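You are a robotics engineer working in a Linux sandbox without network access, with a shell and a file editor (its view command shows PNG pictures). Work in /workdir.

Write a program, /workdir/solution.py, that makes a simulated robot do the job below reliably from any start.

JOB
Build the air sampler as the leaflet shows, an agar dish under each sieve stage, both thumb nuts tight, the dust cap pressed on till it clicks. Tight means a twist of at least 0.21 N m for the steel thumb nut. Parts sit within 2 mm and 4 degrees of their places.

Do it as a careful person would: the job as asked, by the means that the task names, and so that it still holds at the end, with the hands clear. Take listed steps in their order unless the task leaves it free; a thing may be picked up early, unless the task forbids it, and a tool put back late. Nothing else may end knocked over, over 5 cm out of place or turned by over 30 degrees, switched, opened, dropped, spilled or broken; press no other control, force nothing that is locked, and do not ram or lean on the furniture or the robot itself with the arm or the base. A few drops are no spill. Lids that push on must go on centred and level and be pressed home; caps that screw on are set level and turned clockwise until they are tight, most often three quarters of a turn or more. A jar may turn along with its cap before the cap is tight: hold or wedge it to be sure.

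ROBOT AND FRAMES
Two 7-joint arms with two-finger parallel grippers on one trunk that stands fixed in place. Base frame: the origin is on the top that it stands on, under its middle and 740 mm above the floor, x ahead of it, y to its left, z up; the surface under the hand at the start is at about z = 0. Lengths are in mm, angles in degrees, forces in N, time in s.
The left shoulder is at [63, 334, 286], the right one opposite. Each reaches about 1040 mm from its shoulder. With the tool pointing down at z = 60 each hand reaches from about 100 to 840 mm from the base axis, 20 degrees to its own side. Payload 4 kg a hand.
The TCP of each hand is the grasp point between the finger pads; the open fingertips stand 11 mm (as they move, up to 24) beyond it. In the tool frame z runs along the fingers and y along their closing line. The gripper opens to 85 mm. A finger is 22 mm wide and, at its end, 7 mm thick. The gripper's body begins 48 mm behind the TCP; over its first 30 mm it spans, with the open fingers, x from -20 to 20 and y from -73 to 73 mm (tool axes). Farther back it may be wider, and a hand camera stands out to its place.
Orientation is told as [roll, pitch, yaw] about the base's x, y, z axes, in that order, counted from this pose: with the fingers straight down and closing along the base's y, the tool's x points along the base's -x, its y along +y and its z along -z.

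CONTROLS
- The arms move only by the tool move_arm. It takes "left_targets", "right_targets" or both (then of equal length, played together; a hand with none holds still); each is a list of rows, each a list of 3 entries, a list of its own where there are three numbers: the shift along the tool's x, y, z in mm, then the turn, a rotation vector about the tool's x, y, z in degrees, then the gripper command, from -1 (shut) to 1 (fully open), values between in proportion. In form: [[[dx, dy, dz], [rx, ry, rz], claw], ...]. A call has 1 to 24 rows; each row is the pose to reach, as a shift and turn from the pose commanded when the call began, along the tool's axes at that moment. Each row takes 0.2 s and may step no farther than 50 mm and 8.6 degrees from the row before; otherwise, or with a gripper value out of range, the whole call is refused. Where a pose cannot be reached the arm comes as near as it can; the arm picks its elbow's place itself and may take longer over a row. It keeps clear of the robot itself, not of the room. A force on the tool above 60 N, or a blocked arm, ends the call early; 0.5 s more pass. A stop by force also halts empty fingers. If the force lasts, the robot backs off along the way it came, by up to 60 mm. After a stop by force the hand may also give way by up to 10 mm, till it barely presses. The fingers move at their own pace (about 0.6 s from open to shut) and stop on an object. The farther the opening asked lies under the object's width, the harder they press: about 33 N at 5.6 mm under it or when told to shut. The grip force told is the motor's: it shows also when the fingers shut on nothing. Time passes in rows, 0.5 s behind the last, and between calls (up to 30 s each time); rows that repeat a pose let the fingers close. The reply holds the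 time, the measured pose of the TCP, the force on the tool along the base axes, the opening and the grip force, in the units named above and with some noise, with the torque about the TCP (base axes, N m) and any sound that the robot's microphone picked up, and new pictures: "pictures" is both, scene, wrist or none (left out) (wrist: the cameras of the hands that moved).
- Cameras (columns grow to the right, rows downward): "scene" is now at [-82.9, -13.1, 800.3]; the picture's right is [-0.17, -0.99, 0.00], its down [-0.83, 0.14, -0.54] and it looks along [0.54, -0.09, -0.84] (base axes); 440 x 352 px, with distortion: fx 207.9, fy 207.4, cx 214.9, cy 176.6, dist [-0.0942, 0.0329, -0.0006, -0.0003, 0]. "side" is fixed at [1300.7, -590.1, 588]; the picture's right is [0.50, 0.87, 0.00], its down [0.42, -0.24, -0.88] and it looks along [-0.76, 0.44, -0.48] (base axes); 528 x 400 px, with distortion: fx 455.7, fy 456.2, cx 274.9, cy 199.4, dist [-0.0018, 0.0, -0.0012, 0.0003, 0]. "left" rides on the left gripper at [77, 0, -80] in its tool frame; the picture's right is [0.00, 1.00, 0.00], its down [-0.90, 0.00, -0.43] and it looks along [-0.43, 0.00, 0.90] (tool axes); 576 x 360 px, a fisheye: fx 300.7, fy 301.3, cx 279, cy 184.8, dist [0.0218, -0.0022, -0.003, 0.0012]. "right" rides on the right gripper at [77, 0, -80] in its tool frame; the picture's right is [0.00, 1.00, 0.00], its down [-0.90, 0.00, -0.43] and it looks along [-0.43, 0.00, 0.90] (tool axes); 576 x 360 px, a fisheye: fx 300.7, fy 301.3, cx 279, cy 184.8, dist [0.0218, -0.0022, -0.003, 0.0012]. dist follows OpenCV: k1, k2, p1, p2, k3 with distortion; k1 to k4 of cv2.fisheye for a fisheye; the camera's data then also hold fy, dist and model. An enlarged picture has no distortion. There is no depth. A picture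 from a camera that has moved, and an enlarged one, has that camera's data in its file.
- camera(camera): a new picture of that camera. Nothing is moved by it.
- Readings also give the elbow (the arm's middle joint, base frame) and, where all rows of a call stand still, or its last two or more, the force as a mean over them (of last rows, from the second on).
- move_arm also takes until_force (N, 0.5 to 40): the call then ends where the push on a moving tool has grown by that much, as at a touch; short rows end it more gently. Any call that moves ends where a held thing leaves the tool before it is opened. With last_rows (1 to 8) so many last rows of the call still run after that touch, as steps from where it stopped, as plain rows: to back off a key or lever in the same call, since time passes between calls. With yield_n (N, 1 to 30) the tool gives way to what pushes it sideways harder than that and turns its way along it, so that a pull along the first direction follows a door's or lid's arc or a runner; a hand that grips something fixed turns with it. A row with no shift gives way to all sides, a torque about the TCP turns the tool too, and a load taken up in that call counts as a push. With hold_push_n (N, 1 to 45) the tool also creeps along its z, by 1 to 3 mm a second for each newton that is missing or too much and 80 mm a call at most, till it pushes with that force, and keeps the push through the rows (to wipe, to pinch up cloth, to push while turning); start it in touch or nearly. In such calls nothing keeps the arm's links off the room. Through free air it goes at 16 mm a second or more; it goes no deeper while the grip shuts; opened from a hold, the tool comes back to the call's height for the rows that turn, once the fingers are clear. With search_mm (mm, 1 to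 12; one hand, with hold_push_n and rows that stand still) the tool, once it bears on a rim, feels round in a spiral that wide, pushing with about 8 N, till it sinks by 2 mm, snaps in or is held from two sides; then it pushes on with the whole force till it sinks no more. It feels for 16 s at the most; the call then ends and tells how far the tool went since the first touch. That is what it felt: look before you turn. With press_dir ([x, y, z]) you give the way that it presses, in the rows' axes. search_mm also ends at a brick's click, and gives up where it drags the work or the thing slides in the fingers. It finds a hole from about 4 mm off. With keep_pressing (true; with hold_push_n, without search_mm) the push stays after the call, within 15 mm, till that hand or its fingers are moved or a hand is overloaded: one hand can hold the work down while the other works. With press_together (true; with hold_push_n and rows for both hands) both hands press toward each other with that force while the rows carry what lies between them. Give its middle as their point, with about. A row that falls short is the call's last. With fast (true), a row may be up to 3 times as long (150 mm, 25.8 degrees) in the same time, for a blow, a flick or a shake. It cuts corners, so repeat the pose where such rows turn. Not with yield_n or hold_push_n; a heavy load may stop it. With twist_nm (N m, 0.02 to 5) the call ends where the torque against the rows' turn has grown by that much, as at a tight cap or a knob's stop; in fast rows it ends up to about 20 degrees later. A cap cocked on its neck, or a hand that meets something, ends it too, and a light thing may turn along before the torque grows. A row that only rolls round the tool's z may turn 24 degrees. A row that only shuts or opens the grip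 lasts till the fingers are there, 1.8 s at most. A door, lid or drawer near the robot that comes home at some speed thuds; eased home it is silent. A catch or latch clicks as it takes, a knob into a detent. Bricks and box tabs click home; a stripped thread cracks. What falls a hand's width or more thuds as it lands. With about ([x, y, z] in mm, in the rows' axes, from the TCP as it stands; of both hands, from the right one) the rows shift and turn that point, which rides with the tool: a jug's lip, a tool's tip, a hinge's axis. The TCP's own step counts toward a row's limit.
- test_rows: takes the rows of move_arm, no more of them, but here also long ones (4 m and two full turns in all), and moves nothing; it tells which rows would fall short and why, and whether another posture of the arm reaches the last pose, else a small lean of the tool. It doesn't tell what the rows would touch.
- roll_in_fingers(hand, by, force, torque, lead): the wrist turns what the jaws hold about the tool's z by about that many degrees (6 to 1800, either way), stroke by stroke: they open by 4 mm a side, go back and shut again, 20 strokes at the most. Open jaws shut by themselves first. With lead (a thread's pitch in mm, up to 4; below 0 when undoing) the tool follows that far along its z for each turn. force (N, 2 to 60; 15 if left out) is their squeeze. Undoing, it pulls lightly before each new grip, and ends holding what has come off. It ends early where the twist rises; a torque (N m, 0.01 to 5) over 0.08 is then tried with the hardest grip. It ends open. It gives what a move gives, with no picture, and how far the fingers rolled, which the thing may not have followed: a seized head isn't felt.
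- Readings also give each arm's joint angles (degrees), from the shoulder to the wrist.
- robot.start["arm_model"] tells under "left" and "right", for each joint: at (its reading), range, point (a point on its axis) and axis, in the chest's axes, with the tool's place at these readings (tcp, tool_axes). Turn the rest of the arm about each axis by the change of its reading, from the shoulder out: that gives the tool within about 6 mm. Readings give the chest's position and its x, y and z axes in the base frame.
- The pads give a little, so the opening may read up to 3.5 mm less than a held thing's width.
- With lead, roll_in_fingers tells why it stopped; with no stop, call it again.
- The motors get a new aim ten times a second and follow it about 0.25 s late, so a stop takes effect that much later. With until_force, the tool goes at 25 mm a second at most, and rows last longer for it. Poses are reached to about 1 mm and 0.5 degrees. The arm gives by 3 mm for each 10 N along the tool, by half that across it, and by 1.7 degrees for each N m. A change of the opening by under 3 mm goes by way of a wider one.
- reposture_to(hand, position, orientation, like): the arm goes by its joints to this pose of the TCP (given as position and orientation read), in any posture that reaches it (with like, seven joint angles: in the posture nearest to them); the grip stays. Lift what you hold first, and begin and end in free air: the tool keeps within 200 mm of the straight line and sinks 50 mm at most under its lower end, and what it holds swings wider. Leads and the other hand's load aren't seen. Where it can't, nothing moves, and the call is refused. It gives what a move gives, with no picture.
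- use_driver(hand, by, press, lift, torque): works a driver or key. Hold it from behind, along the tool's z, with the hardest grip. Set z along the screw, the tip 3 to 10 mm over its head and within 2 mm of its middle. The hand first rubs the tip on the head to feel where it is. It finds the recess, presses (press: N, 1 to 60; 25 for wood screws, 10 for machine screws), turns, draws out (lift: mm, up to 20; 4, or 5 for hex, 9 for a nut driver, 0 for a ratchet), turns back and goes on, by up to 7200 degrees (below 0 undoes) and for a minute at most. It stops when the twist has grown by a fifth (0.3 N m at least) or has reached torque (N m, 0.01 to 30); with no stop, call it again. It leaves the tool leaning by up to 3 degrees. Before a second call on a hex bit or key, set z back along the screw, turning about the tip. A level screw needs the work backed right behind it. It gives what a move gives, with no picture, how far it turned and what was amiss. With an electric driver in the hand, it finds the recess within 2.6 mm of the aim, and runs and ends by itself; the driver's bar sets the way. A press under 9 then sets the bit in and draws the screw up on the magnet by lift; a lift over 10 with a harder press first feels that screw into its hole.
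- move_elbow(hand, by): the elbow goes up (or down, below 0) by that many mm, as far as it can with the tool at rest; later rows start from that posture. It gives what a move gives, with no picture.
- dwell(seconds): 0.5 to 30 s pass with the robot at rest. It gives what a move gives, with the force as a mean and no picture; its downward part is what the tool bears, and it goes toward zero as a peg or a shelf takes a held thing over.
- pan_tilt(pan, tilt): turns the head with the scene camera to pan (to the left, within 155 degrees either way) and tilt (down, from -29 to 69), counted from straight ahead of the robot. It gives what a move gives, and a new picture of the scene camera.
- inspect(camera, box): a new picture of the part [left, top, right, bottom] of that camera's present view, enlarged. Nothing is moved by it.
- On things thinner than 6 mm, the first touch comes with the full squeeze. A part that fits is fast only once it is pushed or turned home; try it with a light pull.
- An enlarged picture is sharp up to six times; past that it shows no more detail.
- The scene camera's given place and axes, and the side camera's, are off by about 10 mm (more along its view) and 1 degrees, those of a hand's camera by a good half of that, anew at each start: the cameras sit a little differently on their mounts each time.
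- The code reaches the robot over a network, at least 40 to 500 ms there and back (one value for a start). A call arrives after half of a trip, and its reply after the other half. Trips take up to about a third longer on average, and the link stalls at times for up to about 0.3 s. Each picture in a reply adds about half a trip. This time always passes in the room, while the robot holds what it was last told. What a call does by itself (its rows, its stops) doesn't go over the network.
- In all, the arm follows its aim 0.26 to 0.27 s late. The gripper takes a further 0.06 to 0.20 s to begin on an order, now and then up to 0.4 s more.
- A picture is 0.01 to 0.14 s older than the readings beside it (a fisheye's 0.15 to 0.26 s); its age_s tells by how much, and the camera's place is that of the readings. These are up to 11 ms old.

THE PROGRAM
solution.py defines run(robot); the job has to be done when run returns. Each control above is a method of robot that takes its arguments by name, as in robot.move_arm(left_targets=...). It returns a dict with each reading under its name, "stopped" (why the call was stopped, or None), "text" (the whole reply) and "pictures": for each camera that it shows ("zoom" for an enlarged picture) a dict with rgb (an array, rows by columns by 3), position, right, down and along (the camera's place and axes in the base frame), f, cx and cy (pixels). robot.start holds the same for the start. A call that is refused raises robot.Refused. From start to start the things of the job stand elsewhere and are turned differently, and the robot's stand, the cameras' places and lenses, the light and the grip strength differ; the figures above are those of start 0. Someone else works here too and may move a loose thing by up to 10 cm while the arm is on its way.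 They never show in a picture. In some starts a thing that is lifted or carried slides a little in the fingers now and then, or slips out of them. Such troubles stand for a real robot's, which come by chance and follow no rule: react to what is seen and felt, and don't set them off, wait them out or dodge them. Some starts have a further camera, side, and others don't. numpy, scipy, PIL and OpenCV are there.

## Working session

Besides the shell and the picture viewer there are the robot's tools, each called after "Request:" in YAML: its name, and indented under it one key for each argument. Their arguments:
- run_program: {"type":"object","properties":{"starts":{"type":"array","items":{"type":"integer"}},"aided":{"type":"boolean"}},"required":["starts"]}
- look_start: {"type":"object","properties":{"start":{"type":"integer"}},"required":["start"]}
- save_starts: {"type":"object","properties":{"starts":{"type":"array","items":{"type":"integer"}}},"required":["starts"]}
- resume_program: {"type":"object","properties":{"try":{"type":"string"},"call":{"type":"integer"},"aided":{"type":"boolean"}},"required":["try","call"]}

Start 0 reads:
time_s: 0.0
left_position: [364.4, 93.7, 403.7]
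left_orientation: [0.0, 0.0, 0.0]
left_contact_force: [0.3, -0.6, 0.5]
left_torque: [-0.01, 0.03, 0.0]
left_gripper_width: 85.2
left_gripper_force: 0.0
left_joint angles: [34.9, 9.8, -3.5, 77.9, 0.6, 92.3, 141.8]
left_elbow: [120.8, 292.2, 702.2]
right_position: [371.4, -271.8, 384.6]
right_orientation: [0.0, 0.0, -0.1]
right_contact_force: [-0.3, -0.4, 0.3]
right_torque: [0.01, 0.03, 0.02]
right_gripper_width: 85.4
right_gripper_force: 0.1
right_joint angles: [115.1, -26.1, 72.2, 93.5, 24.9, 94.6, 137.3]
right_elbow: [143.4, -490.9, 668.1]
chest position: [0.1, -0.1, 285.6]
chest axes: [[1.0, -0.0004, 0.0], [0.0004, 1.0, 0.0], [0.0, 0.0, 1.0]]
head pan, tilt: [-9.7, 57.0]
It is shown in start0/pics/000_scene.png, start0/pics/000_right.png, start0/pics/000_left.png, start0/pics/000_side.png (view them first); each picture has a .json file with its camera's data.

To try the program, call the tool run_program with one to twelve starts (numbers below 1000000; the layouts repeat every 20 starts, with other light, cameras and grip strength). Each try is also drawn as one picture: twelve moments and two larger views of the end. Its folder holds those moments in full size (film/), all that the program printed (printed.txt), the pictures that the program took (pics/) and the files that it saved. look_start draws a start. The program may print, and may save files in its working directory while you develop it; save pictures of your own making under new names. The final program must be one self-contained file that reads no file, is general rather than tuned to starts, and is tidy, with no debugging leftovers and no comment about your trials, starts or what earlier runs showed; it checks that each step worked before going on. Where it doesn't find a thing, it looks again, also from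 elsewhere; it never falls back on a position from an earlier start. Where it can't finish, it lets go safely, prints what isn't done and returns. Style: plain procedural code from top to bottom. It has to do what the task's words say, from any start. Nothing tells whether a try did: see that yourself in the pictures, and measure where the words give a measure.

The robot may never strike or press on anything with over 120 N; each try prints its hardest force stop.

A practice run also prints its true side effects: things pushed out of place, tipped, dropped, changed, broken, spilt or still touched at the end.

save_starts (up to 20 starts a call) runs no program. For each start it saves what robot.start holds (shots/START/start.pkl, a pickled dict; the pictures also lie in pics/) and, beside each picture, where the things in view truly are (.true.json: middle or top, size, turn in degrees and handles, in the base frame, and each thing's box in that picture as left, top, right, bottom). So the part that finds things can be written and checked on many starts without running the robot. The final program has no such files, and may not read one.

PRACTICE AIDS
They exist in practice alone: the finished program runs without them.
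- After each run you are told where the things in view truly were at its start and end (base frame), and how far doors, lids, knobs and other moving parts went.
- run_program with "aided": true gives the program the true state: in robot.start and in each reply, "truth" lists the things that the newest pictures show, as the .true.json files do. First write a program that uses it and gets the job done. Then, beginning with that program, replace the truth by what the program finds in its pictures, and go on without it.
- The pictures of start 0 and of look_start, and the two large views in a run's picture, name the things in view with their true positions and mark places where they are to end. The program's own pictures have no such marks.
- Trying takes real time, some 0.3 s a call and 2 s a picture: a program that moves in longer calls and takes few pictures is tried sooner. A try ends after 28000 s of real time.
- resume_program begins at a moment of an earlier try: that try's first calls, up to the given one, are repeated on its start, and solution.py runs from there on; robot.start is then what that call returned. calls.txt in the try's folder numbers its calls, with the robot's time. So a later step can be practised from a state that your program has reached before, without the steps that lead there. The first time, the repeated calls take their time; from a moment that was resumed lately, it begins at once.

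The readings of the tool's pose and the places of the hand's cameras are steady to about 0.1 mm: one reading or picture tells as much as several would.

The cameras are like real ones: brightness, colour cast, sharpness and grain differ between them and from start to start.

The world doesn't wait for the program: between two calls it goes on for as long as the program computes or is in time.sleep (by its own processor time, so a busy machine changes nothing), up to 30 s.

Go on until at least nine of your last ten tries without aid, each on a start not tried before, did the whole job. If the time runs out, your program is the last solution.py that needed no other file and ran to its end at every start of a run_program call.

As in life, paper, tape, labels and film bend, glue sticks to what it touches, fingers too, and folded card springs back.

```bash
cd /workdir; ls -laR . | head -50; for f in start0/pics/*.json; do echo $f; cat $f; echo; done
```

```text
.:
total 16
drwxr-xr-x  4 agent agent 4096 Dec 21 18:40 .
drwxr-xr-x 22 root  root  4096 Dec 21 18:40 ..
drwxr-xr-x  2 agent agent 4096 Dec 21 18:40 pics
drwxr-xr-x  3 agent agent 4096 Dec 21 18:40 start0

./pics:
total 8
drwxr-xr-x 2 agent agent 4096 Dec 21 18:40 .
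drwxr-xr-x 4 agent agent 4096 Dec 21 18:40 ..

./start0:
total 12
drwxr-xr-x 3 agent agent 4096 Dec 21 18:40 .
drwxr-xr-x 4 agent agent 4096 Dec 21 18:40 ..
drwxr-xr-x 2 agent agent 4096 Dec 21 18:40 pics

./start0/pics:
total 1080
drwxr-xr-x 2 agent agent   4096 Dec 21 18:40 .
drwxr-xr-x 3 agent agent   4096 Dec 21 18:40 ..
-rw-r--r-- 1 agent agent    267 Jan  1  1970 000_left.json
-rw-r--r-- 1 agent agent 282416 Jan  1  1970 000_left.png
-rw-r--r-- 1 agent agent    268 Jan  1  1970 000_right.json
-rw-r--r-- 1 agent agent 281539 Jan  1  1970 000_right.png
-rw-r--r-- 1 agent agent    276 Jan  1  1970 000_scene.json
-rw-r--r-- 1 agent agent 222823 Jan  1  1970 000_scene.png
-rw-r--r-- 1 agent agent    271 Jan  1  1970 000_side.json
-rw-r--r-- 1 agent agent 289264 Jan  1  1970 000_side.png
start0/pics/000_left.json
{"position": [287.5, 93.3, 483.9], "right": [0.0022, 1.0, 0.0012], "down": [0.9031, -0.0024, 0.4296], "along": [0.4296, 0.0001, -0.9031], "f": 300.7, "cx": 279.0, "cy": 184.8, "fy": 301.3, "dist": [0.0218, -0.0022, -0.003, 0.0012], "model": "fisheye", "age_s": 0.204}
start0/pics/000_right.json
{"position": [294.5, -272.3, 464.3], "right": [0.0027, 1.0, 0.002], "down": [0.9025, -0.0033, 0.4305], "along": [0.4305, 0.0006, -0.9025], "f": 300.7, "cx": 279.0, "cy": 184.8, "fy": 301.3, "dist": [0.0218, -0.0022, -0.003, 0.0012], "model": "fisheye", "age_s": 0.182}
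start0/pics/000_scene.json
{"position": [-82.9, -13.1, 800.3], "right": [-0.1686, -0.9857, 0.0], "down": [-0.8269, 0.1415, -0.5443], "along": [0.5365, -0.0918, -0.8389], "f": 207.9, "cx": 214.9, "cy": 176.6, "fy": 207.4, "dist": [-0.0942, 0.0329, -0.0006, -0.0003, 0], "model": "radial", "age_s": 0.028}
start0/pics/000_side.json
{"position": [1300.7, -590.1, 588.0], "right": [0.5014, 0.8652, 0.0], "down": [0.4177, -0.242, -0.8758], "along": [-0.7577, 0.4391, -0.4827], "f": 455.7, "cx": 274.9, "cy": 199.4, "fy": 456.2, "dist": [-0.0018, 0.0, -0.0012, 0.0003, 0], "model": "radial", "age_s": 0.065}
```

View /workdir/start0/pics/000_scene.png

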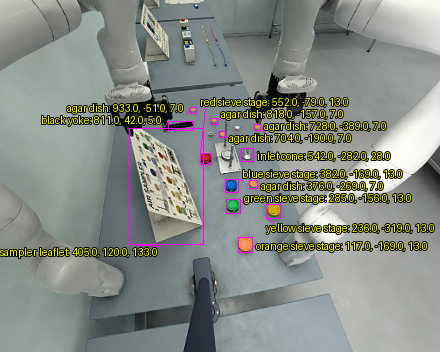

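View /workdir/start0/pics/000_right.png

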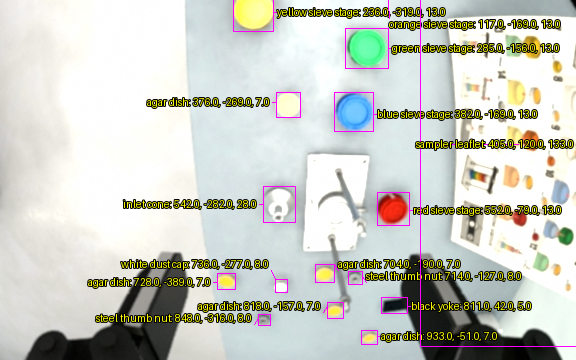

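View /workdir/start0/pics/000_left.png

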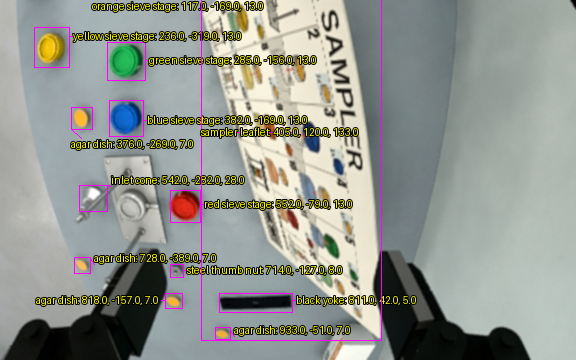

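View /workdir/start0/pics/000_side.png

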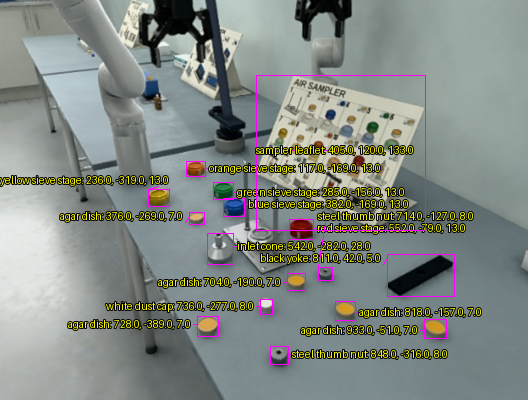

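Request:
save_starts:
  starts: [0,1,2,3,4,5,6,7,8,9,10,11,12,13,14,15,16,17,18,19]

```text
shots/0: start.pkl, pics/000_scene.true.json, pics/000_right.true.json, pics/000_left.true.json, pics/000_side.true.json
shots/1: start.pkl, pics/000_scene.true.json, pics/000_right.true.json, pics/000_left.true.json, pics/000_side.true.json
shots/2: start.pkl, pics/000_scene.true.json, pics/000_right.true.json, pics/000_left.true.json, pics/000_side.true.json
shots/3: start.pkl, pics/000_scene.true.json, pics/000_right.true.json, pics/000_left.true.json, pics/000_side.true.json
shots/4: start.pkl, pics/000_scene.true.json, pics/000_right.true.json, pics/000_left.true.json, pics/000_side.true.json
shots/5: start.pkl, pics/000_scene.true.json, pics/000_right.true.json, pics/000_left.true.json, pics/000_side.true.json
shots/6: start.pkl, pics/000_scene.true.json, pics/000_right.true.json, pics/000_left.true.json, pics/000_side.true.json
shots/7: start.pkl, pics/000_scene.true.json, pics/000_right.true.json, pics/000_left.true.json, pics/000_side.true.json
shots/8: start.pkl, pics/000_scene.true.json, pics/000_right.true.json, pics/000_left.true.json, pics/000_side.true.json
shots/9: start.pkl, pics/000_scene.true.json, pics/000_right.true.json, pics/000_left.true.json, pics/000_side.true.json
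shots/10: start.pkl, pics/000_scene.true.json, pics/000_right.true.json, pics/000_left.true.json, pics/000_side.true.json
shots/11: start.pkl, pics/000_scene.true.json, pics/000_right.true.json, pics/000_left.true.json, pics/000_side.true.json
shots/12: start.pkl, pics/000_scene.true.json, pics/000_right.true.json, pics/000_left.true.json, pics/000_side.true.json
shots/13: start.pkl, pics/000_scene.true.json, pics/000_right.true.json, pics/000_left.true.json, pics/000_side.true.json
shots/14: start.pkl, pics/000_scene.true.json, pics/000_right.true.json, pics/000_left.true.json, pics/000_side.true.json
shots/15: start.pkl, pics/000_scene.true.json, pics/000_right.true.json, pics/000_left.true.json, pics/000_side.true.json
shots/16: start.pkl, pics/000_scene.true.json, pics/000_right.true.json, pics/000_left.true.json, pics/000_side.true.json
shots/17: start.pkl, pics/000_scene.true.json, pics/000_right.true.json, pics/000_left.true.json, pics/000_side.true.json
shots/18: start.pkl, pics/000_scene.true.json, pics/000_right.true.json, pics/000_left.true.json, pics/000_side.true.json
shots/19: start.pkl, pics/000_scene.true.json, pics/000_right.true.json, pics/000_left.true.json, pics/000_side.true.json
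```

```bash
cd /workdir; ls -R shots | head -40; nproc; free -g; python3 -c "import cv2, scipy, numpy, PIL; print(cv2.__version__, scipy.__version__, numpy.__version__, PIL.__version__)"; python3 --version; pip list 2>/dev/null
```

```text
shots:
0
1
10
11
12
13
14
15
16
17
18
19
2
3
4
5
6
7
8
9

shots/0:
pics
start.pkl

shots/0/pics:
000_left.json
000_left.png
000_left.true.json
000_right.json
000_right.png
000_right.true.json
000_scene.json
000_scene.png
000_scene.true.json
000_side.json
000_side.png
000_side.true.json

2
               total        used        free      shared  buff/cache   available
Mem:               3           0           3           0           0           3
Swap:              0           0           0
4.12.0 1.16.1 2.3.5 12.3.0
Python 3.13.15
```

```bash
cd /workdir; cat shots/0/pics/000_side.true.json; echo; python3 -c "
import pickle
s=pickle.load(open('shots/0/start.pkl','rb'))
for k,v in s.items():
    if k=='pictures':
        for c,p in v.items(): print(c,{a:(b.shape if a=='rgb' else b) for a,b in p.items()})
    else: print(k,':',v)
"
```

```text
{"time_s": 0.0, "things": [{"name": "agar dish", "centre": [376.0, -269.0, 7.0], "size": [35.0, 35.0, 13.0], "yaw": 4.0, "tilt": 0, "foot_top_z": [0.0, 13.0], "box": [189, 212, 204, 224]}, {"name": "blue sieve stage", "centre": [382.0, -169.0, 13.0], "size": [54.0, 54.0, 26.0], "yaw": 137.0, "tilt": 0, "foot_top_z": [0.0, 26.0], "box": [223, 198, 244, 216]}, {"name": "agar dish", "centre": [818.0, -157.0, 7.0], "size": [35.0, 35.0, 13.0], "yaw": -12.0, "tilt": 0, "foot_top_z": [0.0, 13.0], "box": [335, 301, 355, 320]}, {"name": "green sieve stage", "centre": [285.0, -156.0, 13.0], "size": [54.0, 54.0, 26.0], "yaw": 27.0, "tilt": 0, "foot_top_z": [0.0, 26.0], "box": [213, 182, 233, 199]}, {"name":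 "agar dish", "centre": [704.0, -190.0, 7.0], "size": [35.0, 35.0, 13.0], "yaw": -173.0, "tilt": 0, "foot_top_z": [0.0, 13.0], "box": [287, 273, 305, 290]}, {"name": "yellow sieve stage", "centre": [236.0, -319.0, 13.0], "size": [54.0, 54.0, 26.0], "yaw": 104.0, "tilt": 0, "foot_top_z": [0.0, 26.0], "box": [148, 189, 169, 206]}, {"name": "agar dish", "centre": [933.0, -51.0, 7.0], "size": [35.0, 35.0, 13.0], "yaw": -35.0, "tilt": 0, "foot_top_z": [0.0, 13.0], "box": [424, 319, 446, 338]}, {"name": "orange sieve stage", "centre": [117.0, -169.0, 13.0], "size": [54.0, 54.0, 26.0], "yaw": -142.0, "tilt": 0, "foot_top_z": [0.0, 26.0], "box": [186, 161, 205, 176]}, {"name": "agar dish", "centre": [728.0, -389.0, 7.0], "size": [35.0, 35.0, 13.0], "yaw": -9.0, "tilt": 0, "foot_top_z": [0.0, 13.0], "box": [197, 316, 218, 336]}, {"name": "red sieve stage", "centre": [552.0, -79.0, 13.0], "size": [54.0, 54.0, 26.0], "yaw": -76.0, "tilt": 0, "foot_top_z": [0.0, 26.0], "box": [289, 219, 313, 239]}, {"name": "inlet cone", "centre": [542.0, -282.0, 28.0], "size": [54.0, 54.0, 56.0], "yaw": -34.0, "tilt": 0, "foot_top_z": [0.0, 56.0], "box": [207, 233, 233, 264]}, {"name": "black yoke", "centre": [811.0, 42.0, 5.0], "size": [164.0, 34.0, 10.0], "yaw": -85.0, "tilt": 0, "foot_top_z": [0.0, 10.0], "box": [387, 254, 454, 296]}, {"name": "steel thumb nut", "centre": [714.0, -127.0, 8.0], "size": [28.0, 28.0, 15.0], "yaw": -48.0, "tilt": 0, "foot_top_z": [0.0, 15.0], "box": [318, 267, 332, 280]}, {"name": "steel thumb nut", "centre": [848.0, -316.0, 8.0], "size": [28.0, 28.0, 15.0], "yaw": -48.0, "tilt": 0, "foot_top_z": [0.0, 15.0], "box": [270, 346, 288, 364]}, {"name": "white dust cap", "centre": [736.0, -277.0, 8.0], "size": [24.0, 23.0, 16.0], "yaw": -37.0, "tilt": 0, "foot_top_z": [0.0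, 16.0], "box": [260, 299, 272, 314]}, {"name": "sampler leaflet", "centre": [405.0, 120.0, 133.0], "size": [420.0, 193.0, 265.0], "yaw": 13.0, "tilt": 0, "foot_top_z": [0.0, 265.0], "box": [256, 75, 425, 230]}]}
stopped : None
text : time_s: 0.0
left_position: [364.4, 93.7, 403.7]
left_orientation: [0.0, 0.0, 0.0]
left_contact_force: [0.3, -0.6, 0.5]
left_torque: [-0.01, 0.03, 0.0]
left_gripper_width: 85.2
left_gripper_force: 0.0
left_joint angles: [34.9, 9.8, -3.5, 77.9, 0.6, 92.3, 141.8]
left_elbow: [120.8, 292.2, 702.2]
right_position: [371.4, -271.8, 384.6]
right_orientation: [0.0, 0.0, -0.1]
right_contact_force: [-0.3, -0.4, 0.3]
right_torque: [0.01, 0.03, 0.02]
right_gripper_width: 85.4
right_gripper_force: 0.1
right_joint angles: [115.1, -26.1, 72.2, 93.5, 24.9, 94.6, 137.3]
right_elbow: [143.4, -490.9, 668.1]
chest position: [0.1, -0.1, 285.6]
chest axes: [[1.0, -0.0004, 0.0], [0.0004, 1.0, 0.0], [0.0, 0.0, 1.0]]
head pan, tilt: [-9.7, 57.0]
time_s : 0.0
left_position : [364.4, 93.7, 403.7]
left_orientation : [0.0, 0.0, 0.0]
left_contact_force : [0.3, -0.6, 0.5]
left_torque : [-0.01, 0.03, 0.0]
left_gripper_width : 85.2
left_gripper_force : 0.0
left_joint angles : [34.9, 9.8, -3.5, 77.9, 0.6, 92.3, 141.8]
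left_elbow : [120.8, 292.2, 702.2]
right_position : [371.4, -271.8, 384.6]
right_orientation : [0.0, 0.0, -0.1]
right_contact_force : [-0.3, -0.4, 0.3]
right_torque : [0.01, 0.03, 0.02]
right_gripper_width : 85.4
right_gripper_force : 0.1
right_joint angles : [115.1, -26.1, 72.2, 93.5, 24.9, 94.6, 137.3]
right_elbow : [143.4, -490.9, 668.1]
chest position : [0.1, -0.1, 285.6]
chest axes : [[1.0, -0.0004, 0.0], [0.0004, 1.0, 0.0], [0.0, 0.0, 1.0]]
head pan, tilt : [-9.7, 57.0]
scene {'position': array([-82.9, -13.1, 800.3]), 'right': array([-0.1686, -0.9857,  0.    ]), 'down': array([-0.8269,  0.1415, -0.5443]), 'along': array([ 0.5365, -0.0918, -0.8389]), 'f': 207.9, 'cx': 214.9, 'cy': 176.6, 'fy': 207.4, 'dist': array([-0.0942,  0.0329, -0.0006, -0.0003,  0.    ]), 'model': 'radial', 'age_s': 0.028, 'rgb': (352, 440, 3)}
right {'position': array([ 294.5, -272.3,  464.3]), 'right': array([0.0027, 1.    , 0.002 ]), 'down': array([ 0.9025, -0.0033,  0.4305]), 'along': array([ 4.305e-01,  6.000e-04, -9.025e-01]), 'f': 300.7, 'cx': 279.0, 'cy': 184.8, 'fy': 301.3, 'dist': array([ 0.0218, -0.0022, -0.003 ,  0.0012]), 'model': 'fisheye', 'age_s': 0.182, 'rgb': (360, 576, 3)}
left {'position': array([287.5,  93.3, 483.9]), 'right': array([0.0022, 1.    , 0.0012]), 'down': array([ 0.9031, -0.0024,  0.4296]), 'along': array([ 4.296e-01,  1.000e-04, -9.031e-01]), 'f': 300.7, 'cx': 279.0, 'cy': 184.8, 'fy': 301.3, 'dist': array([ 0.0218, -0.0022, -0.003 ,  0.0012]), 'model': 'fisheye', 'age_s': 0.204, 'rgb': (360, 576, 3)}
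side {'position': array([1300.7, -590.1,  588. ]), 'right': array([0.5014, 0.8652, 0.    ]), 'down': array([ 0.4177, -0.242 , -0.8758]), 'along': array([-0.7577,  0.4391, -0.4827]), 'f': 455.7, 'cx': 274.9, 'cy': 199.4, 'fy': 456.2, 'dist': array([-0.0018,  0.    , -0.0012,  0.0003,  0.    ]), 'model': 'radial', 'age_s': 0.065, 'rgb': (400, 528, 3)}
arm_model : {'left': {'at': [34.86, 9.85, -3.46, 77.87, 0.58, 92.3, 141.78], 'range': [[-175.0, 175.0], [-126.0, 126.0], [-175.0, 175.0], [2.0, 145.0], [-175.0, 175.0], [-117.0, 117.0], [-175.0, 175.0]], 'point': [[60.0, 330.0, -128.3], [63.1, 334.4, 0.0], [96.2, 319.1, 207.3], [121.8, 293.5, 414.7], [281.4, 159.6, 423.1], [364.4, 93.9, 427.3], [364.3, 93.8, 259.9]], 'axis': [[0.0, 0.0, -1.0], [0.5716, 0.8205, 0.0], [0.1403, -0.0977, 0.9853], [0.6193, 0.7851, -0.0103], [0.7847, -0.6185, 0.0401], [0.619, 0.7854, -0.0001], [0.0, -0.0001, -1.0]], 'slides': [False, False, False, False, False, False, False], 'tcp': [364.3, 93.7, 117.8], 'tool_axes': [[-1.0, 0.0004, 0.0], [0.0004, 1.0, -0.0001], [0.0, -0.0001, -1.0]]}, 'right': {'at': [115.11, -26.11, 72.17, 93.47, 24.87, 94.55, 137.25], 'range': [[-175.0, 175.0], [-126.0, 126.0], [-175.0, 175.0], [2.0, 145.0], [-175.0, 175.0], [-117.0, 117.0], [-175.0, 175.0]], 'point': [[60.0, -330.0, -128.3], [64.9, -327.7, 0.0], [109.9, -408.9, 188.9], [145.1, -488.6, 380.5], [293.8, -343.6, 399.9], [371.2, -271.9, 408.4], [371.3, -271.7, 241.0]], 'axis': [[0.0, 0.0, 1.0], [-0.9055, -0.4244, 0.0], [-0.1868, 0.3985, -0.898], [-0.6401, 0.6441, 0.4189], [-0.7326, -0.6759, -0.0803], [-0.6781, 0.735, -0.0003], [-0.0008, -0.0004, 1.0]], 'slides': [False, False, False, False, False, False, False], 'tcp': [371.4, -271.6, 98.9], 'tool_axes': [[-1.0, 0.001, -0.0008], [0.001, 1.0, 0.0004], [0.0008, 0.0004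, -1.0]]}}
```

```bash
cd /workdir; mkdir -p dev; cat > dev/mont.py <<'E'
import pickle,cv2,numpy as np
for cam in ['scene','side','left','right']:
    ims=[]
    for i in range(20):
        s=pickle.load(open(f'shots/{i}/start.pkl','rb'))
        if cam in s['pictures']:
            im=s['pictures'][cam]['rgb'][:,:,::-1].copy()
            im=cv2.resize(im,(440,int(440*im.shape[0]/im.shape[1]))) if cam!='scene' else im
            cv2.putText(im,str(i),(5,20),0,0.7,(0,0,255),2)
            ims.append(im)
    print(cam,len(ims),set(i.shape for i in ims))
    h=max(i.shape[0] for i in ims); w=max(i.shape[1] for i in ims)
    M=np.zeros((h*5,w*4,3),np.uint8)
    for k,im in enumerate(ims):
        M[(k//4)*h:(k//4)*h+im.shape[0],(k%4)*w:(k%4)*w+im.shape[1]]=im
    cv2.imwrite(f'dev/m_{cam}.png',M)
E
python3 dev/mont.py
```

```text
scene 20 {(352, 440, 3)}
side 20 {(333, 440, 3)}
left 20 {(275, 440, 3)}
right 20 {(275, 440, 3)}
```

View /workdir/dev/m_scene.png

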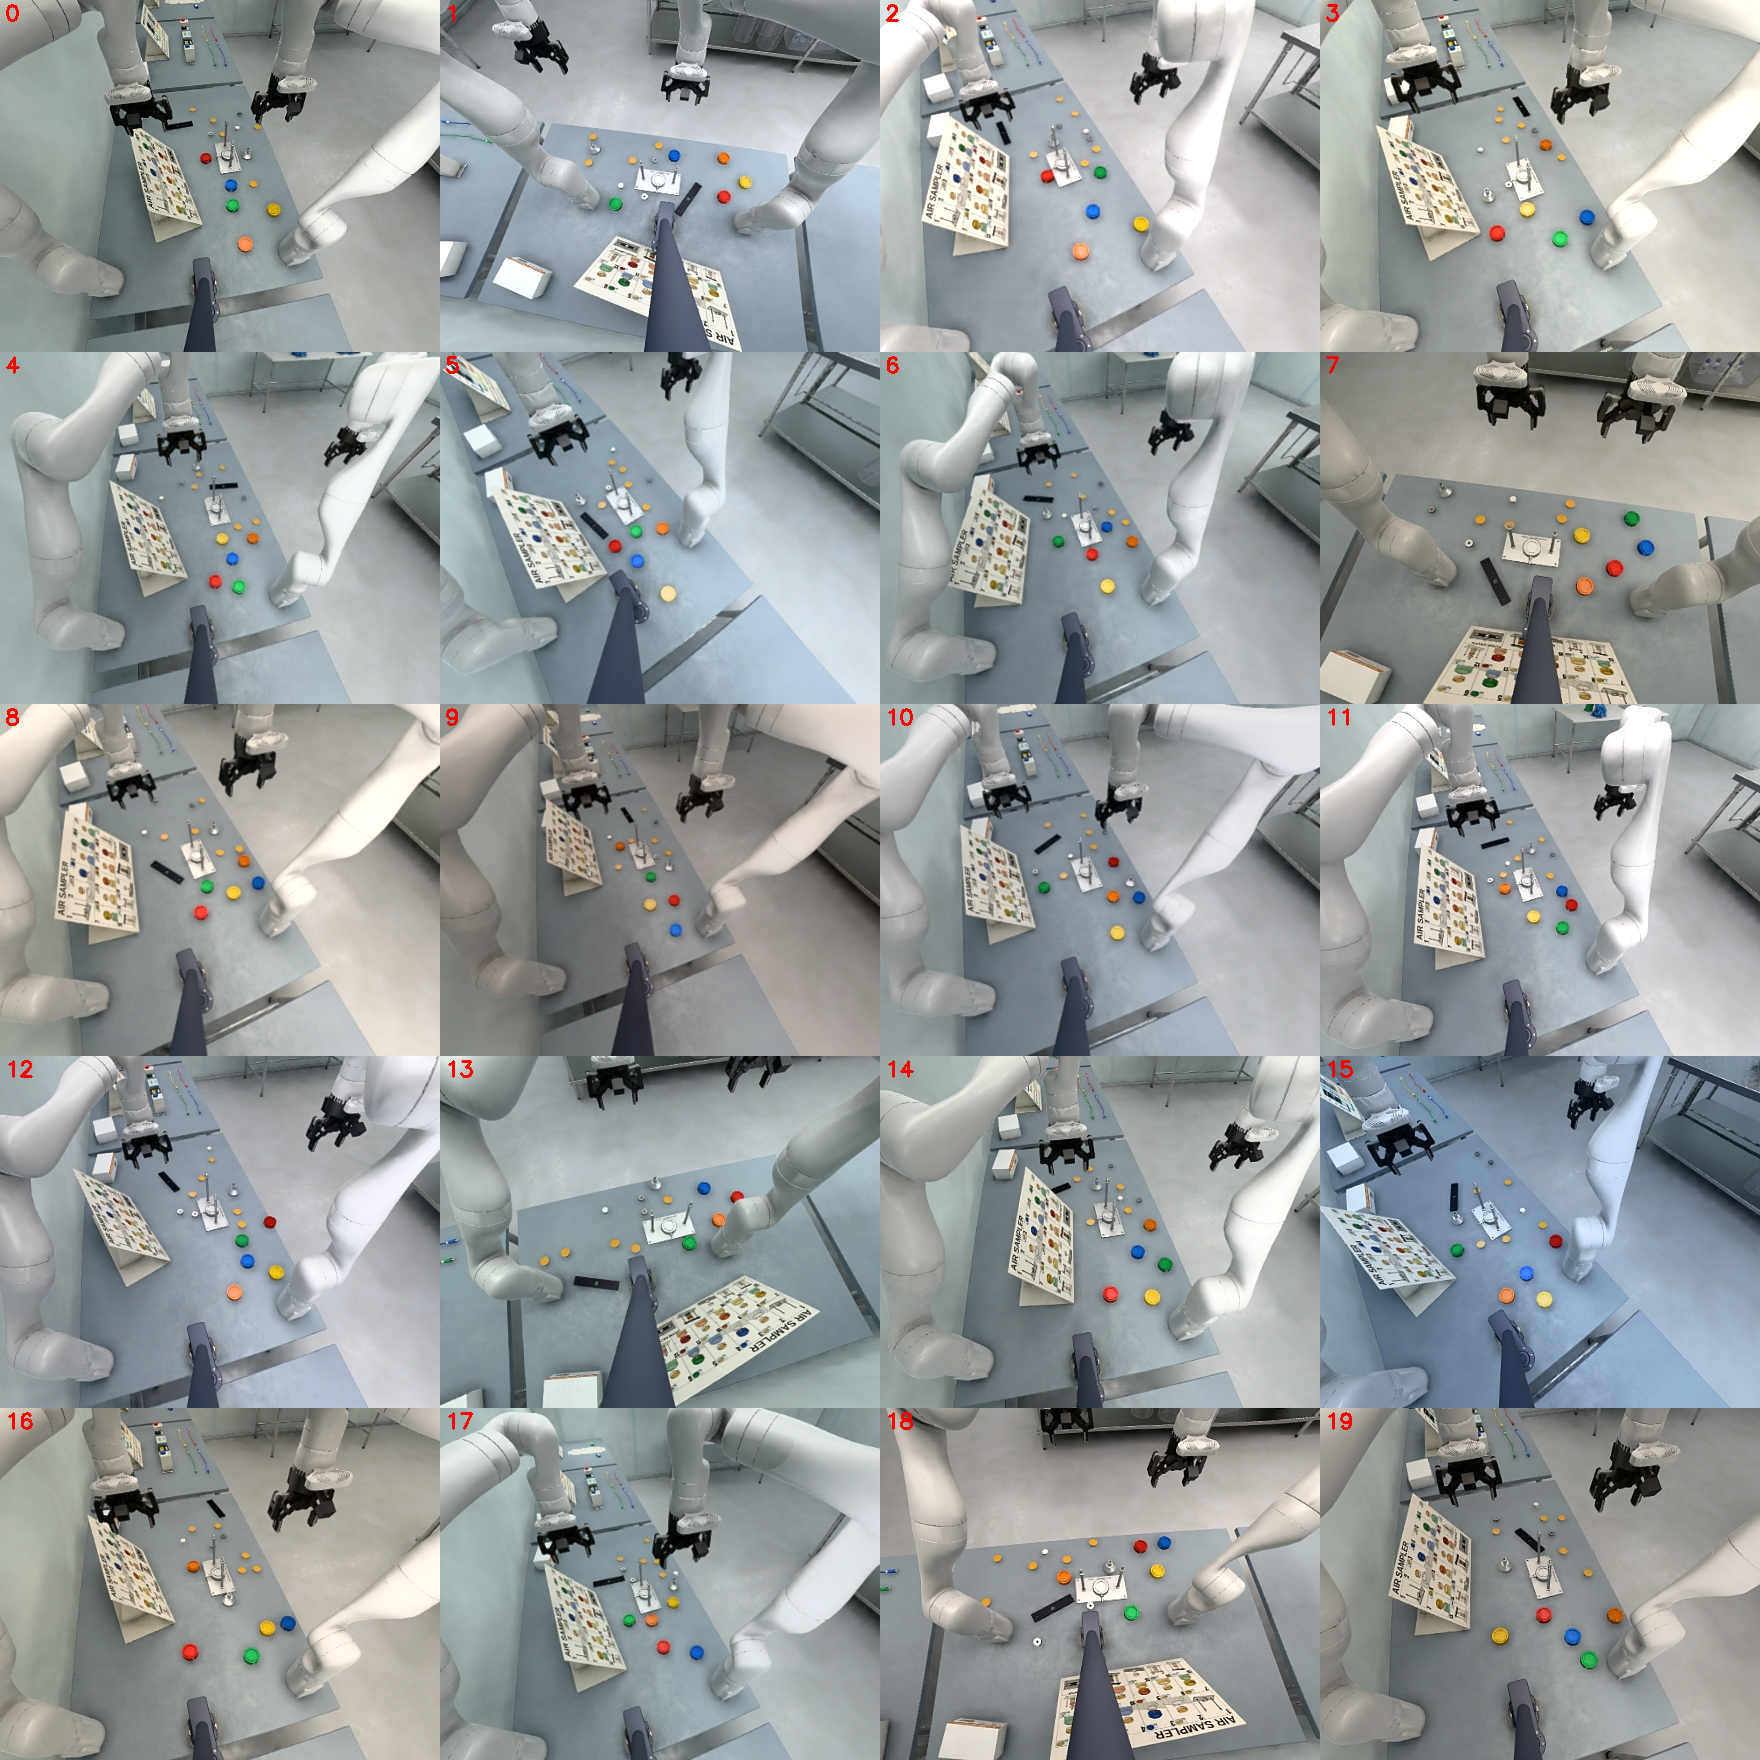

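View /workdir/dev/m_side.png

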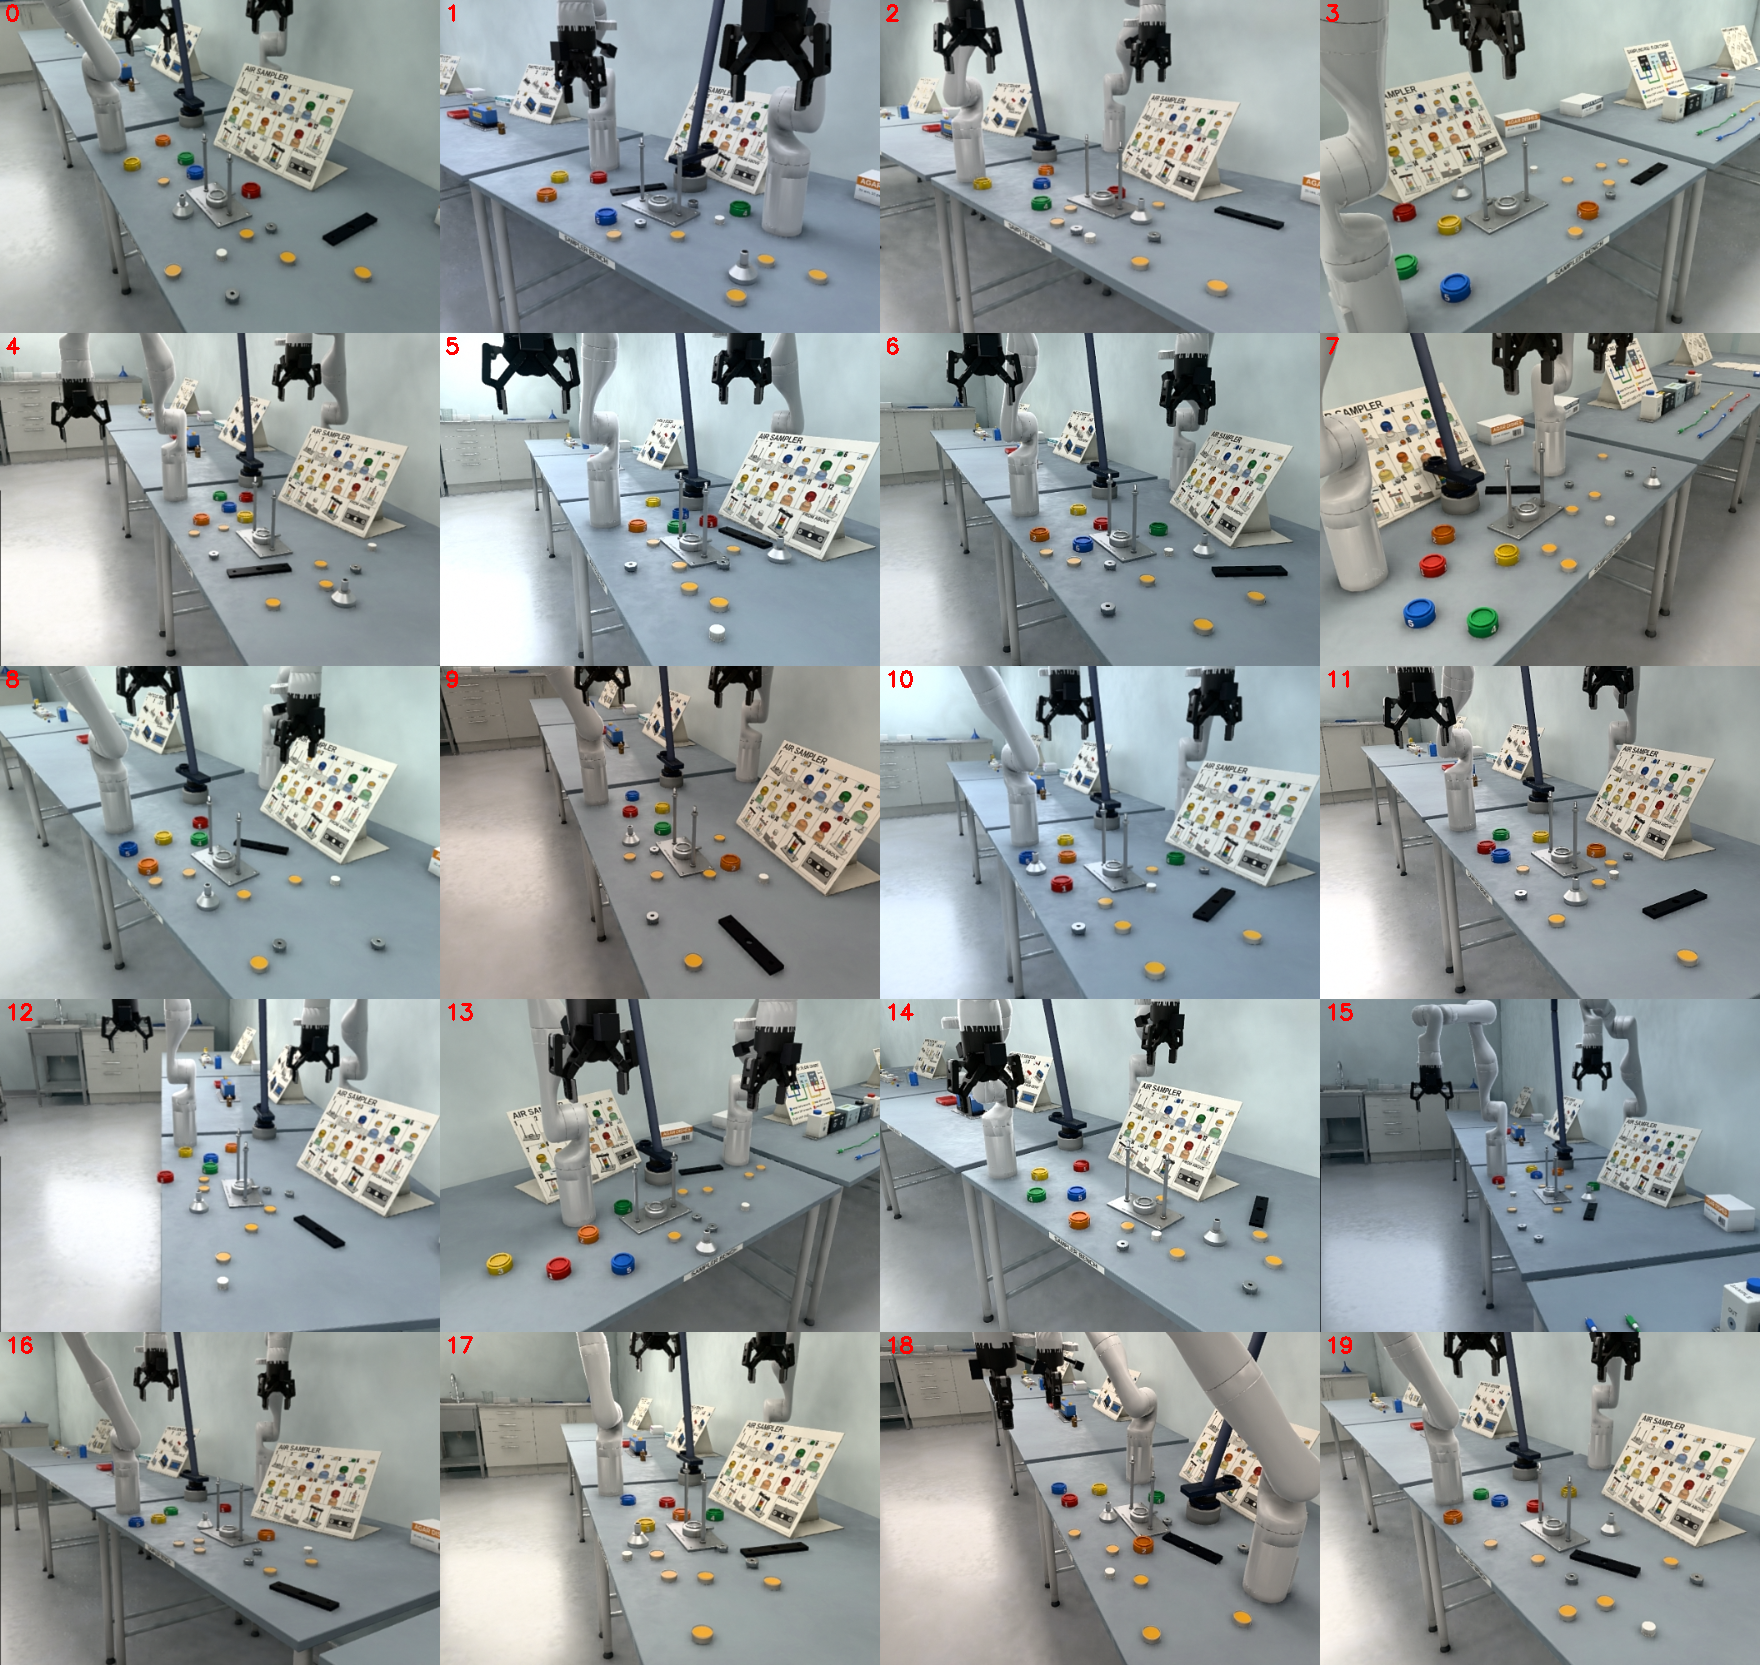

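```bash
cd /workdir; cat > dev/tr.py <<'E'
import pickle,json,glob,numpy as np
def truth(i):
    th={}
    for f in glob.glob(f'shots/{i}/pics/*.true.json'):
        for t in json.load(open(f))['things']:
            th[(t['name'],tuple(t['centre']))]=t
    return list(th.values())
if __name__=='__main__':
  for i in range(20):
    s=pickle.load(open(f'shots/{i}/start.pkl','rb'))
    T=truth(i)
    print(i,len(T),'L',s['left_position'],s['left_orientation'],'R',s['right_position'],s['right_orientation'],s['head pan, tilt'], 'sh',s['arm_model']['left']['point'][0],s['arm_model']['right']['point'][0], s['chest position'])
    print('   ','; '.join(f"{t['name'].split()[0] if 'sieve' in t['name'] else t['name'].split()[-1]} {int(t['centre'][0])},{int(t['centre'][1])}"+(f" y{int(t['yaw'])}" if t['name'].split()[-1] in('yoke','leaflet') else '') for t in sorted(T,key=lambda t:t['name'])))
E
python3 dev/tr.py; python3 -c "
import sys; sys.path.insert(0,'dev')
from tr import *
S=set()
for i in range(20):
    for t in truth(i): S.add((t['name'],tuple(t['size']),t['tilt'],tuple(t['foot_top_z']),tuple(k for k in t if k not in ('name','centre','size','yaw','tilt','foot_top_z','box'))))
for s in sorted(S): print(s)
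"
```

```text
0 16 L [364.4, 93.7, 403.7] [0.0, 0.0, 0.0] R [371.4, -271.8, 384.6] [0.0, 0.0, -0.1] [-9.7, 57.0] sh [60.0, 330.0, -128.3] [60.0, -330.0, -128.3] [0.1, -0.1, 285.6]
    dish 376,-269; dish 818,-157; dish 704,-190; dish 933,-51; dish 728,-389; yoke 811,42 y-85; blue 382,-169; green 285,-156; cone 542,-282; orange 117,-169; red 552,-79; leaflet 405,120 y13; nut 714,-127; nut 848,-316; cap 736,-277; yellow 236,-319
1 15 L [393.8, 444.7, 358.8] [0.0, 0.0, 0.0] R [376.3, 0.1, 302.7] [0.1, 0.0, 0.0] [9.2, 68.1] sh [60.0, 330.0, -128.3] [60.0, -330.0, -128.3] [0.1, 0.2, 285.8]
    dish 363,75; dish 267,181; dish 225,380; dish 208,479; dish 365,401; yoke 127,-89 y152; blue 320,-4; green 56,211; cone 299,373; orange 343,-232; red 157,-238; nut 106,96; nut 284,79; cap 139,206; yellow 237,-330
2 16 L [543.3, 4.7, 329.0] [0.0, 0.0, 0.0] R [420.8, -464.8, 357.8] [0.0, 0.0, 0.0] [-23.7, 54.5] sh [60.0, 330.0, -128.3] [60.0, -330.0, -128.3] [0.1, -0.0, 285.9]
    dish 578,-356; dish 991,-328; dish 524,-275; dish 663,-90; dish 845,-359; yoke 866,6 y-177; blue 297,-212; green 450,-315; cone 696,-193; orange 175,-112; red 521,-108; leaflet 521,155 y-14; nut 790,-255; nut 648,-354; cap 699,-358; yellow 176,-348
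3 16 L [458.9, 25.5, 430.8] [0.0, 0.0, -0.1] R [338.2, -311.4, 382.6] [0.0, 0.0, 0.0] [-20.9, 55.8] sh [60.0, 330.0, -128.3] [60.0, -330.0, -128.3] [0.1, -0.1, 285.8]
    dish 824,-187; dish 677,-181; dish 744,-277; dish 493,-372; dish 899,-217; yoke 885,-324 y-177; blue 200,-340; green 162,-215; cone 418,-29; orange 581,-336; red 260,-19; leaflet 471,168 y11; nut 690,-323; nut 438,-117; cap 660,-56; yellow 307,-148
4 16 L [456.9, -50.1, 406.0] [0.0, 0.0, -0.1] R [430.1, -652.2, 324.1] [-0.1, -0.1, -0.1] [-13.4, 56.5] sh [60.0, 330.0, -128.3] [60.0, -330.0, -128.3] [0.0, -0.1, 285.7]
    dish 419,-261; dish 738,-103; dish 869,-300; dish 428,-360; dish 836,-146; yoke 711,-266 y-97; blue 258,-186; green 130,-177; cone 905,-142; orange 338,-310; red 175,-89; leaflet 403,157 y12; nut 595,-350; nut 792,-33; cap 694,88; yellow 365,-168
5 16 L [369.3, -72.0, 362.6] [0.0, 0.0, 0.0] R [451.5, -530.3, 347.7] [0.0, 0.0, 0.0] [-34.2, 65.9] sh [60.0, 330.0, -128.3] [60.0, -330.0, -128.3] [-0.1, 0.0, 285.7]
    dish 533,-283; dish 280,-260; dish 404,-99; dish 435,-259; dish 607,-261; yoke 335,-20 y13; blue 90,-93; green 202,-158; cone 483,-24; orange 150,-259; red 195,-50; leaflet 320,138 y3; nut 400,-359; nut 470,-168; cap 682,-310; yellow -83,-121
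6 16 L [540.2, -59.4, 330.3] [0.0, 0.0, 0.0] R [429.6, -496.8, 379.9] [0.0, 0.0, 0.0] [-19.6, 55.5] sh [60.0, 330.0, -128.3] [60.0, -330.0, -128.3] [-0.0, 0.0, 285.9]
    dish 836,-241; dish 651,-235; dish 495,-340; dish 414,-380; dish 812,-83; yoke 722,-4 y-116; blue 418,-281; green 419,-41; cone 594,-25; orange 300,-360; red 302,-164; leaflet 422,207 y-15; nut 714,-364; nut 554,-274; cap 556,-106; yellow 143,-173
7 15 L [355.7, 121.9, 384.8] [0.0, 0.0, 0.0] R [350.5, -137.2, 393.2] [0.0, 0.0, 0.0] [7.8, 65.0] sh [60.0, 330.0, -128.3] [60.0, -330.0, -128.3] [-0.1, 0.0, 285.5]
    dish 384,-64; dish 316,-39; dish 267,249; dish 260,142; dish 144,518; yoke 59,151 y-142; blue 247,-342; green 355,-294; cone 365,414; orange 84,-136; red 158,-232; nut 280,438; nut 172,266; cap 367,149; yellow 258,-114
8 16 L [543.1, -25.9, 303.0] [-0.1, -0.1, 0.0] R [339.4, -310.1, 413.4] [0.0, 0.0, 0.0] [-23.7, 60.7] sh [60.0, 330.0, -128.3] [60.0, -330.0, -128.3] [-0.0, 0.0, 285.8]
    dish 625,-85; dish 422,-378; dish 598,-230; dish 437,-288; dish 788,-341; yoke 434,-39 y-147; blue 231,-371; green 299,-170; cone 571,-315; orange 352,-365; red 203,-106; leaflet 444,200 y-8; nut 776,-277; nut 889,-110; cap 687,-4; yellow 229,-256
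9 16 L [459.8, -3.7, 395.4] [0.0, 0.0, 0.0] R [322.8, -327.2, 399.4] [0.0, 0.0, -0.1] [-20.3, 58.3] sh [60.0, 330.0, -128.3] [60.0, -330.0, -128.3] [0.1, 0.2, 285.9]
    dish 665,-161; dish 915,-323; dish 620,-290; dish 506,-330; dish 504,-44; yoke 910,-197 y-173; blue 88,-197; green 386,-186; cone 416,-300; orange 642,-87; red 224,-246; leaflet 634,154 y0; nut 501,-254; nut 771,-355; cap 735,-43; yellow 238,-131
10 16 L [542.4, 38.5, 357.6] [0.0, 0.0, 0.0] R [368.2, -276.1, 360.4] [0.0, 0.0, -0.1] [-21.2, 56.9] sh [60.0, 330.0, -128.3] [60.0, -330.0, -128.3] [-0.1, -0.0, 285.8]
    dish 850,-303; dish 470,-81; dish 594,-276; dish 841,-85; dish 705,-288; yoke 700,-55 y-61; blue 244,-364; green 435,20; cone 335,-365; orange 287,-259; red 466,-335; leaflet 465,201 y3; nut 679,-371; nut 537,42; cap 572,-144; yellow 125,-210
11 16 L [459.3, -21.8, 405.4] [0.0, 0.0, 0.0] R [477.4, -518.4, 338.9] [0.0, -0.1, 0.0] [-18.0, 53.1] sh [60.0, 330.0, -128.3] [60.0, -330.0, -128.3] [0.1, 0.1, 285.9]
    dish 771,-352; dish 507,-306; dish 670,-183; dish 585,-86; dish 986,-217; yoke 831,-93 y95; blue 401,-324; green 229,-256; cone 709,-270; orange 496,-73; red 318,-336; leaflet 422,162 y-3; nut 568,-16; nut 640,-371; cap 650,-123; yellow 314,-156
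12 16 L [543.2, 12.3, 338.2] [0.0, 0.0, 0.0] R [381.0, -498.1, 410.0] [0.0, 0.0, 0.0] [-15.7, 56.2] sh [60.0, 330.0, -128.3] [60.0, -330.0, -128.3] [0.1, -0.0, 285.8]
    dish 443,-289; dish 517,-295; dish 903,-284; dish 680,-126; dish 775,-196; yoke 808,-30 y21; blue 268,-249; green 363,-261; cone 641,-320; orange 162,-159; red 417,-411; leaflet 527,195 y18; nut 555,-108; nut 589,-47; cap 999,-297; yellow 190,-335
13 15 L [456.4, -55.5, 370.3] [0.0, 0.0, 0.0] R [371.0, -397.3, 425.5] [0.0, 0.0, 0.0] [-15.3, 69.7] sh [60.0, 330.0, -128.3] [60.0, -330.0, -128.3] [-0.1, 0.1, 285.8]
    dish 133,-5; dish 305,-180; dish 183,260; dish 168,343; dish 173,68; yoke 40,162 y69; blue 319,-345; green 101,-209; cone 390,-148; orange 164,-353; red 243,-467; nut 339,-76; nut 274,-73; cap 320,80; yellow 143,-567
14 16 L [458.9, -30.2, 373.0] [0.0, 0.0, 0.0] R [447.3, -540.7, 329.9] [0.0, 0.0, 0.0] [-9.6, 54.9] sh [60.0, 330.0, -128.3] [60.0, -330.0, -128.3] [0.0, -0.1, 285.9]
    dish 733,-284; dish 893,-158; dish 824,-82; dish 579,-281; dish 542,-104; yoke 764,36 y-69; blue 359,-262; green 286,-351; cone 756,-169; orange 480,-353; red 208,-119; leaflet 420,84 y-6; nut 899,-273; nut 631,-351; cap 656,-263; yellow 169,-260
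15 16 L [458.7, -32.2, 405.2] [0.0, 0.0, 0.0] R [393.2, -600.1, 341.3] [0.0, 0.0, -0.1] [-36.6, 60.9] sh [60.0, 330.0, -128.3] [60.0, -330.0, -128.3] [0.0, 0.0, 285.6]
    dish 290,-350; dish 324,-187; dish 587,-362; dish 365,-89; dish 630,-211; yoke 667,-106 y154; blue 151,-170; green 396,4; cone 532,-64; orange 123,-64; red 194,-346; leaflet 473,201 y14; nut 764,-364; nut 867,-337; cap 404,-323; yellow 33,-165
16 16 L [455.0, 67.4, 402.5] [0.0, 0.0, -0.1] R [331.0, -319.1, 428.3] [0.0, 0.0, 0.0] [-12.8, 53.3] sh [60.0, 330.0, -128.3] [60.0, -330.0, -128.3] [0.0, -0.1, 285.7]
    dish 870,-135; dish 863,-266; dish 551,-294; dish 631,-336; dish 544,-358; yoke 1013,-294 y12; blue 263,-378; green 180,-207; cone 419,-195; orange 622,-93; red 245,-8; leaflet 558,164 y13; nut 728,-207; nut 780,-273; cap 794,-77; yellow 263,-296
17 16 L [456.5, 56.7, 398.5] [-0.1, -0.1, 0.0] R [304.9, -220.7, 430.9] [0.0, 0.0, 0.0] [-17.9, 47.7] sh [60.0, 330.0, -128.3] [60.0, -330.0, -128.3] [-0.1, -0.1, 285.7]
    dish 963,-321; dish 846,-127; dish 787,-246; dish 758,-315; dish 651,-312; yoke 698,-34 y-92; blue 204,-294; green 434,-77; cone 562,-338; orange 402,-171; red 268,-176; leaflet 422,109 y8; nut 661,-153; nut 756,-124; cap 639,-380; yellow 463,-295
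18 15 L [543.2, 15.5, 357.0] [0.0, 0.0, 0.0] R [376.5, -264.4, 323.1] [0.0, 0.0, -0.1] [-5.3, 68.8] sh [60.0, 330.0, -128.3] [60.0, -330.0, -128.3] [0.2, 0.1, 285.7]
    dish 392,-40; dish 358,360; dish 308,211; dish 323,72; dish 170,390; yoke 126,135 y114; blue 362,-338; green 78,-151; cone 271,-93; orange 242,87; red 353,-234; nut 119,-4; nut 5,192; cap 365,160; yellow 233,-279
19 16 L [459.6, -0.1, 400.4] [0.0, 0.0, -0.1] R [328.2, -321.8, 417.2] [0.0, 0.0, 0.0] [-14.0, 57.0] sh [60.0, 330.0, -128.3] [60.0, -330.0, -128.3] [-0.1, -0.2, 285.7]
    dish 734,-51; dish 739,-358; dish 548,-300; dish 758,-279; dish 416,-357; yoke 646,-180 y25; blue 183,-209; green 95,-233; cone 532,-53; orange 216,-379; red 285,-139; leaflet 524,185 y-8; nut 656,-283; nut 812,-64; cap 859,-268; yellow 247,22
('agar dish', (35.0, 35.0, 13.0), 0, (0.0, 13.0), ())
('black yoke', (164.0, 34.0, 10.0), 0, (0.0, 10.0), ())
('blue sieve stage', (54.0, 54.0, 26.0), 0, (0.0, 26.0), ())
('green sieve stage', (54.0, 54.0, 26.0), 0, (0.0, 26.0), ())
('inlet cone', (54.0, 54.0, 56.0), 0, (0.0, 56.0), ())
('orange sieve stage', (54.0, 54.0, 26.0), 0, (0.0, 26.0), ())
('red sieve stage', (54.0, 54.0, 26.0), 0, (0.0, 26.0), ())
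('sampler leaflet', (420.0, 193.0, 265.0), 0, (0.0, 265.0), ())
('steel thumb nut', (28.0, 28.0, 15.0), 0, (0.0, 15.0), ())
('white dust cap', (24.0, 23.0, 16.0), 0, (0.0, 16.0), ())
('yellow sieve stage', (54.0, 54.0, 26.0), 0, (0.0, 26.0), ())
```

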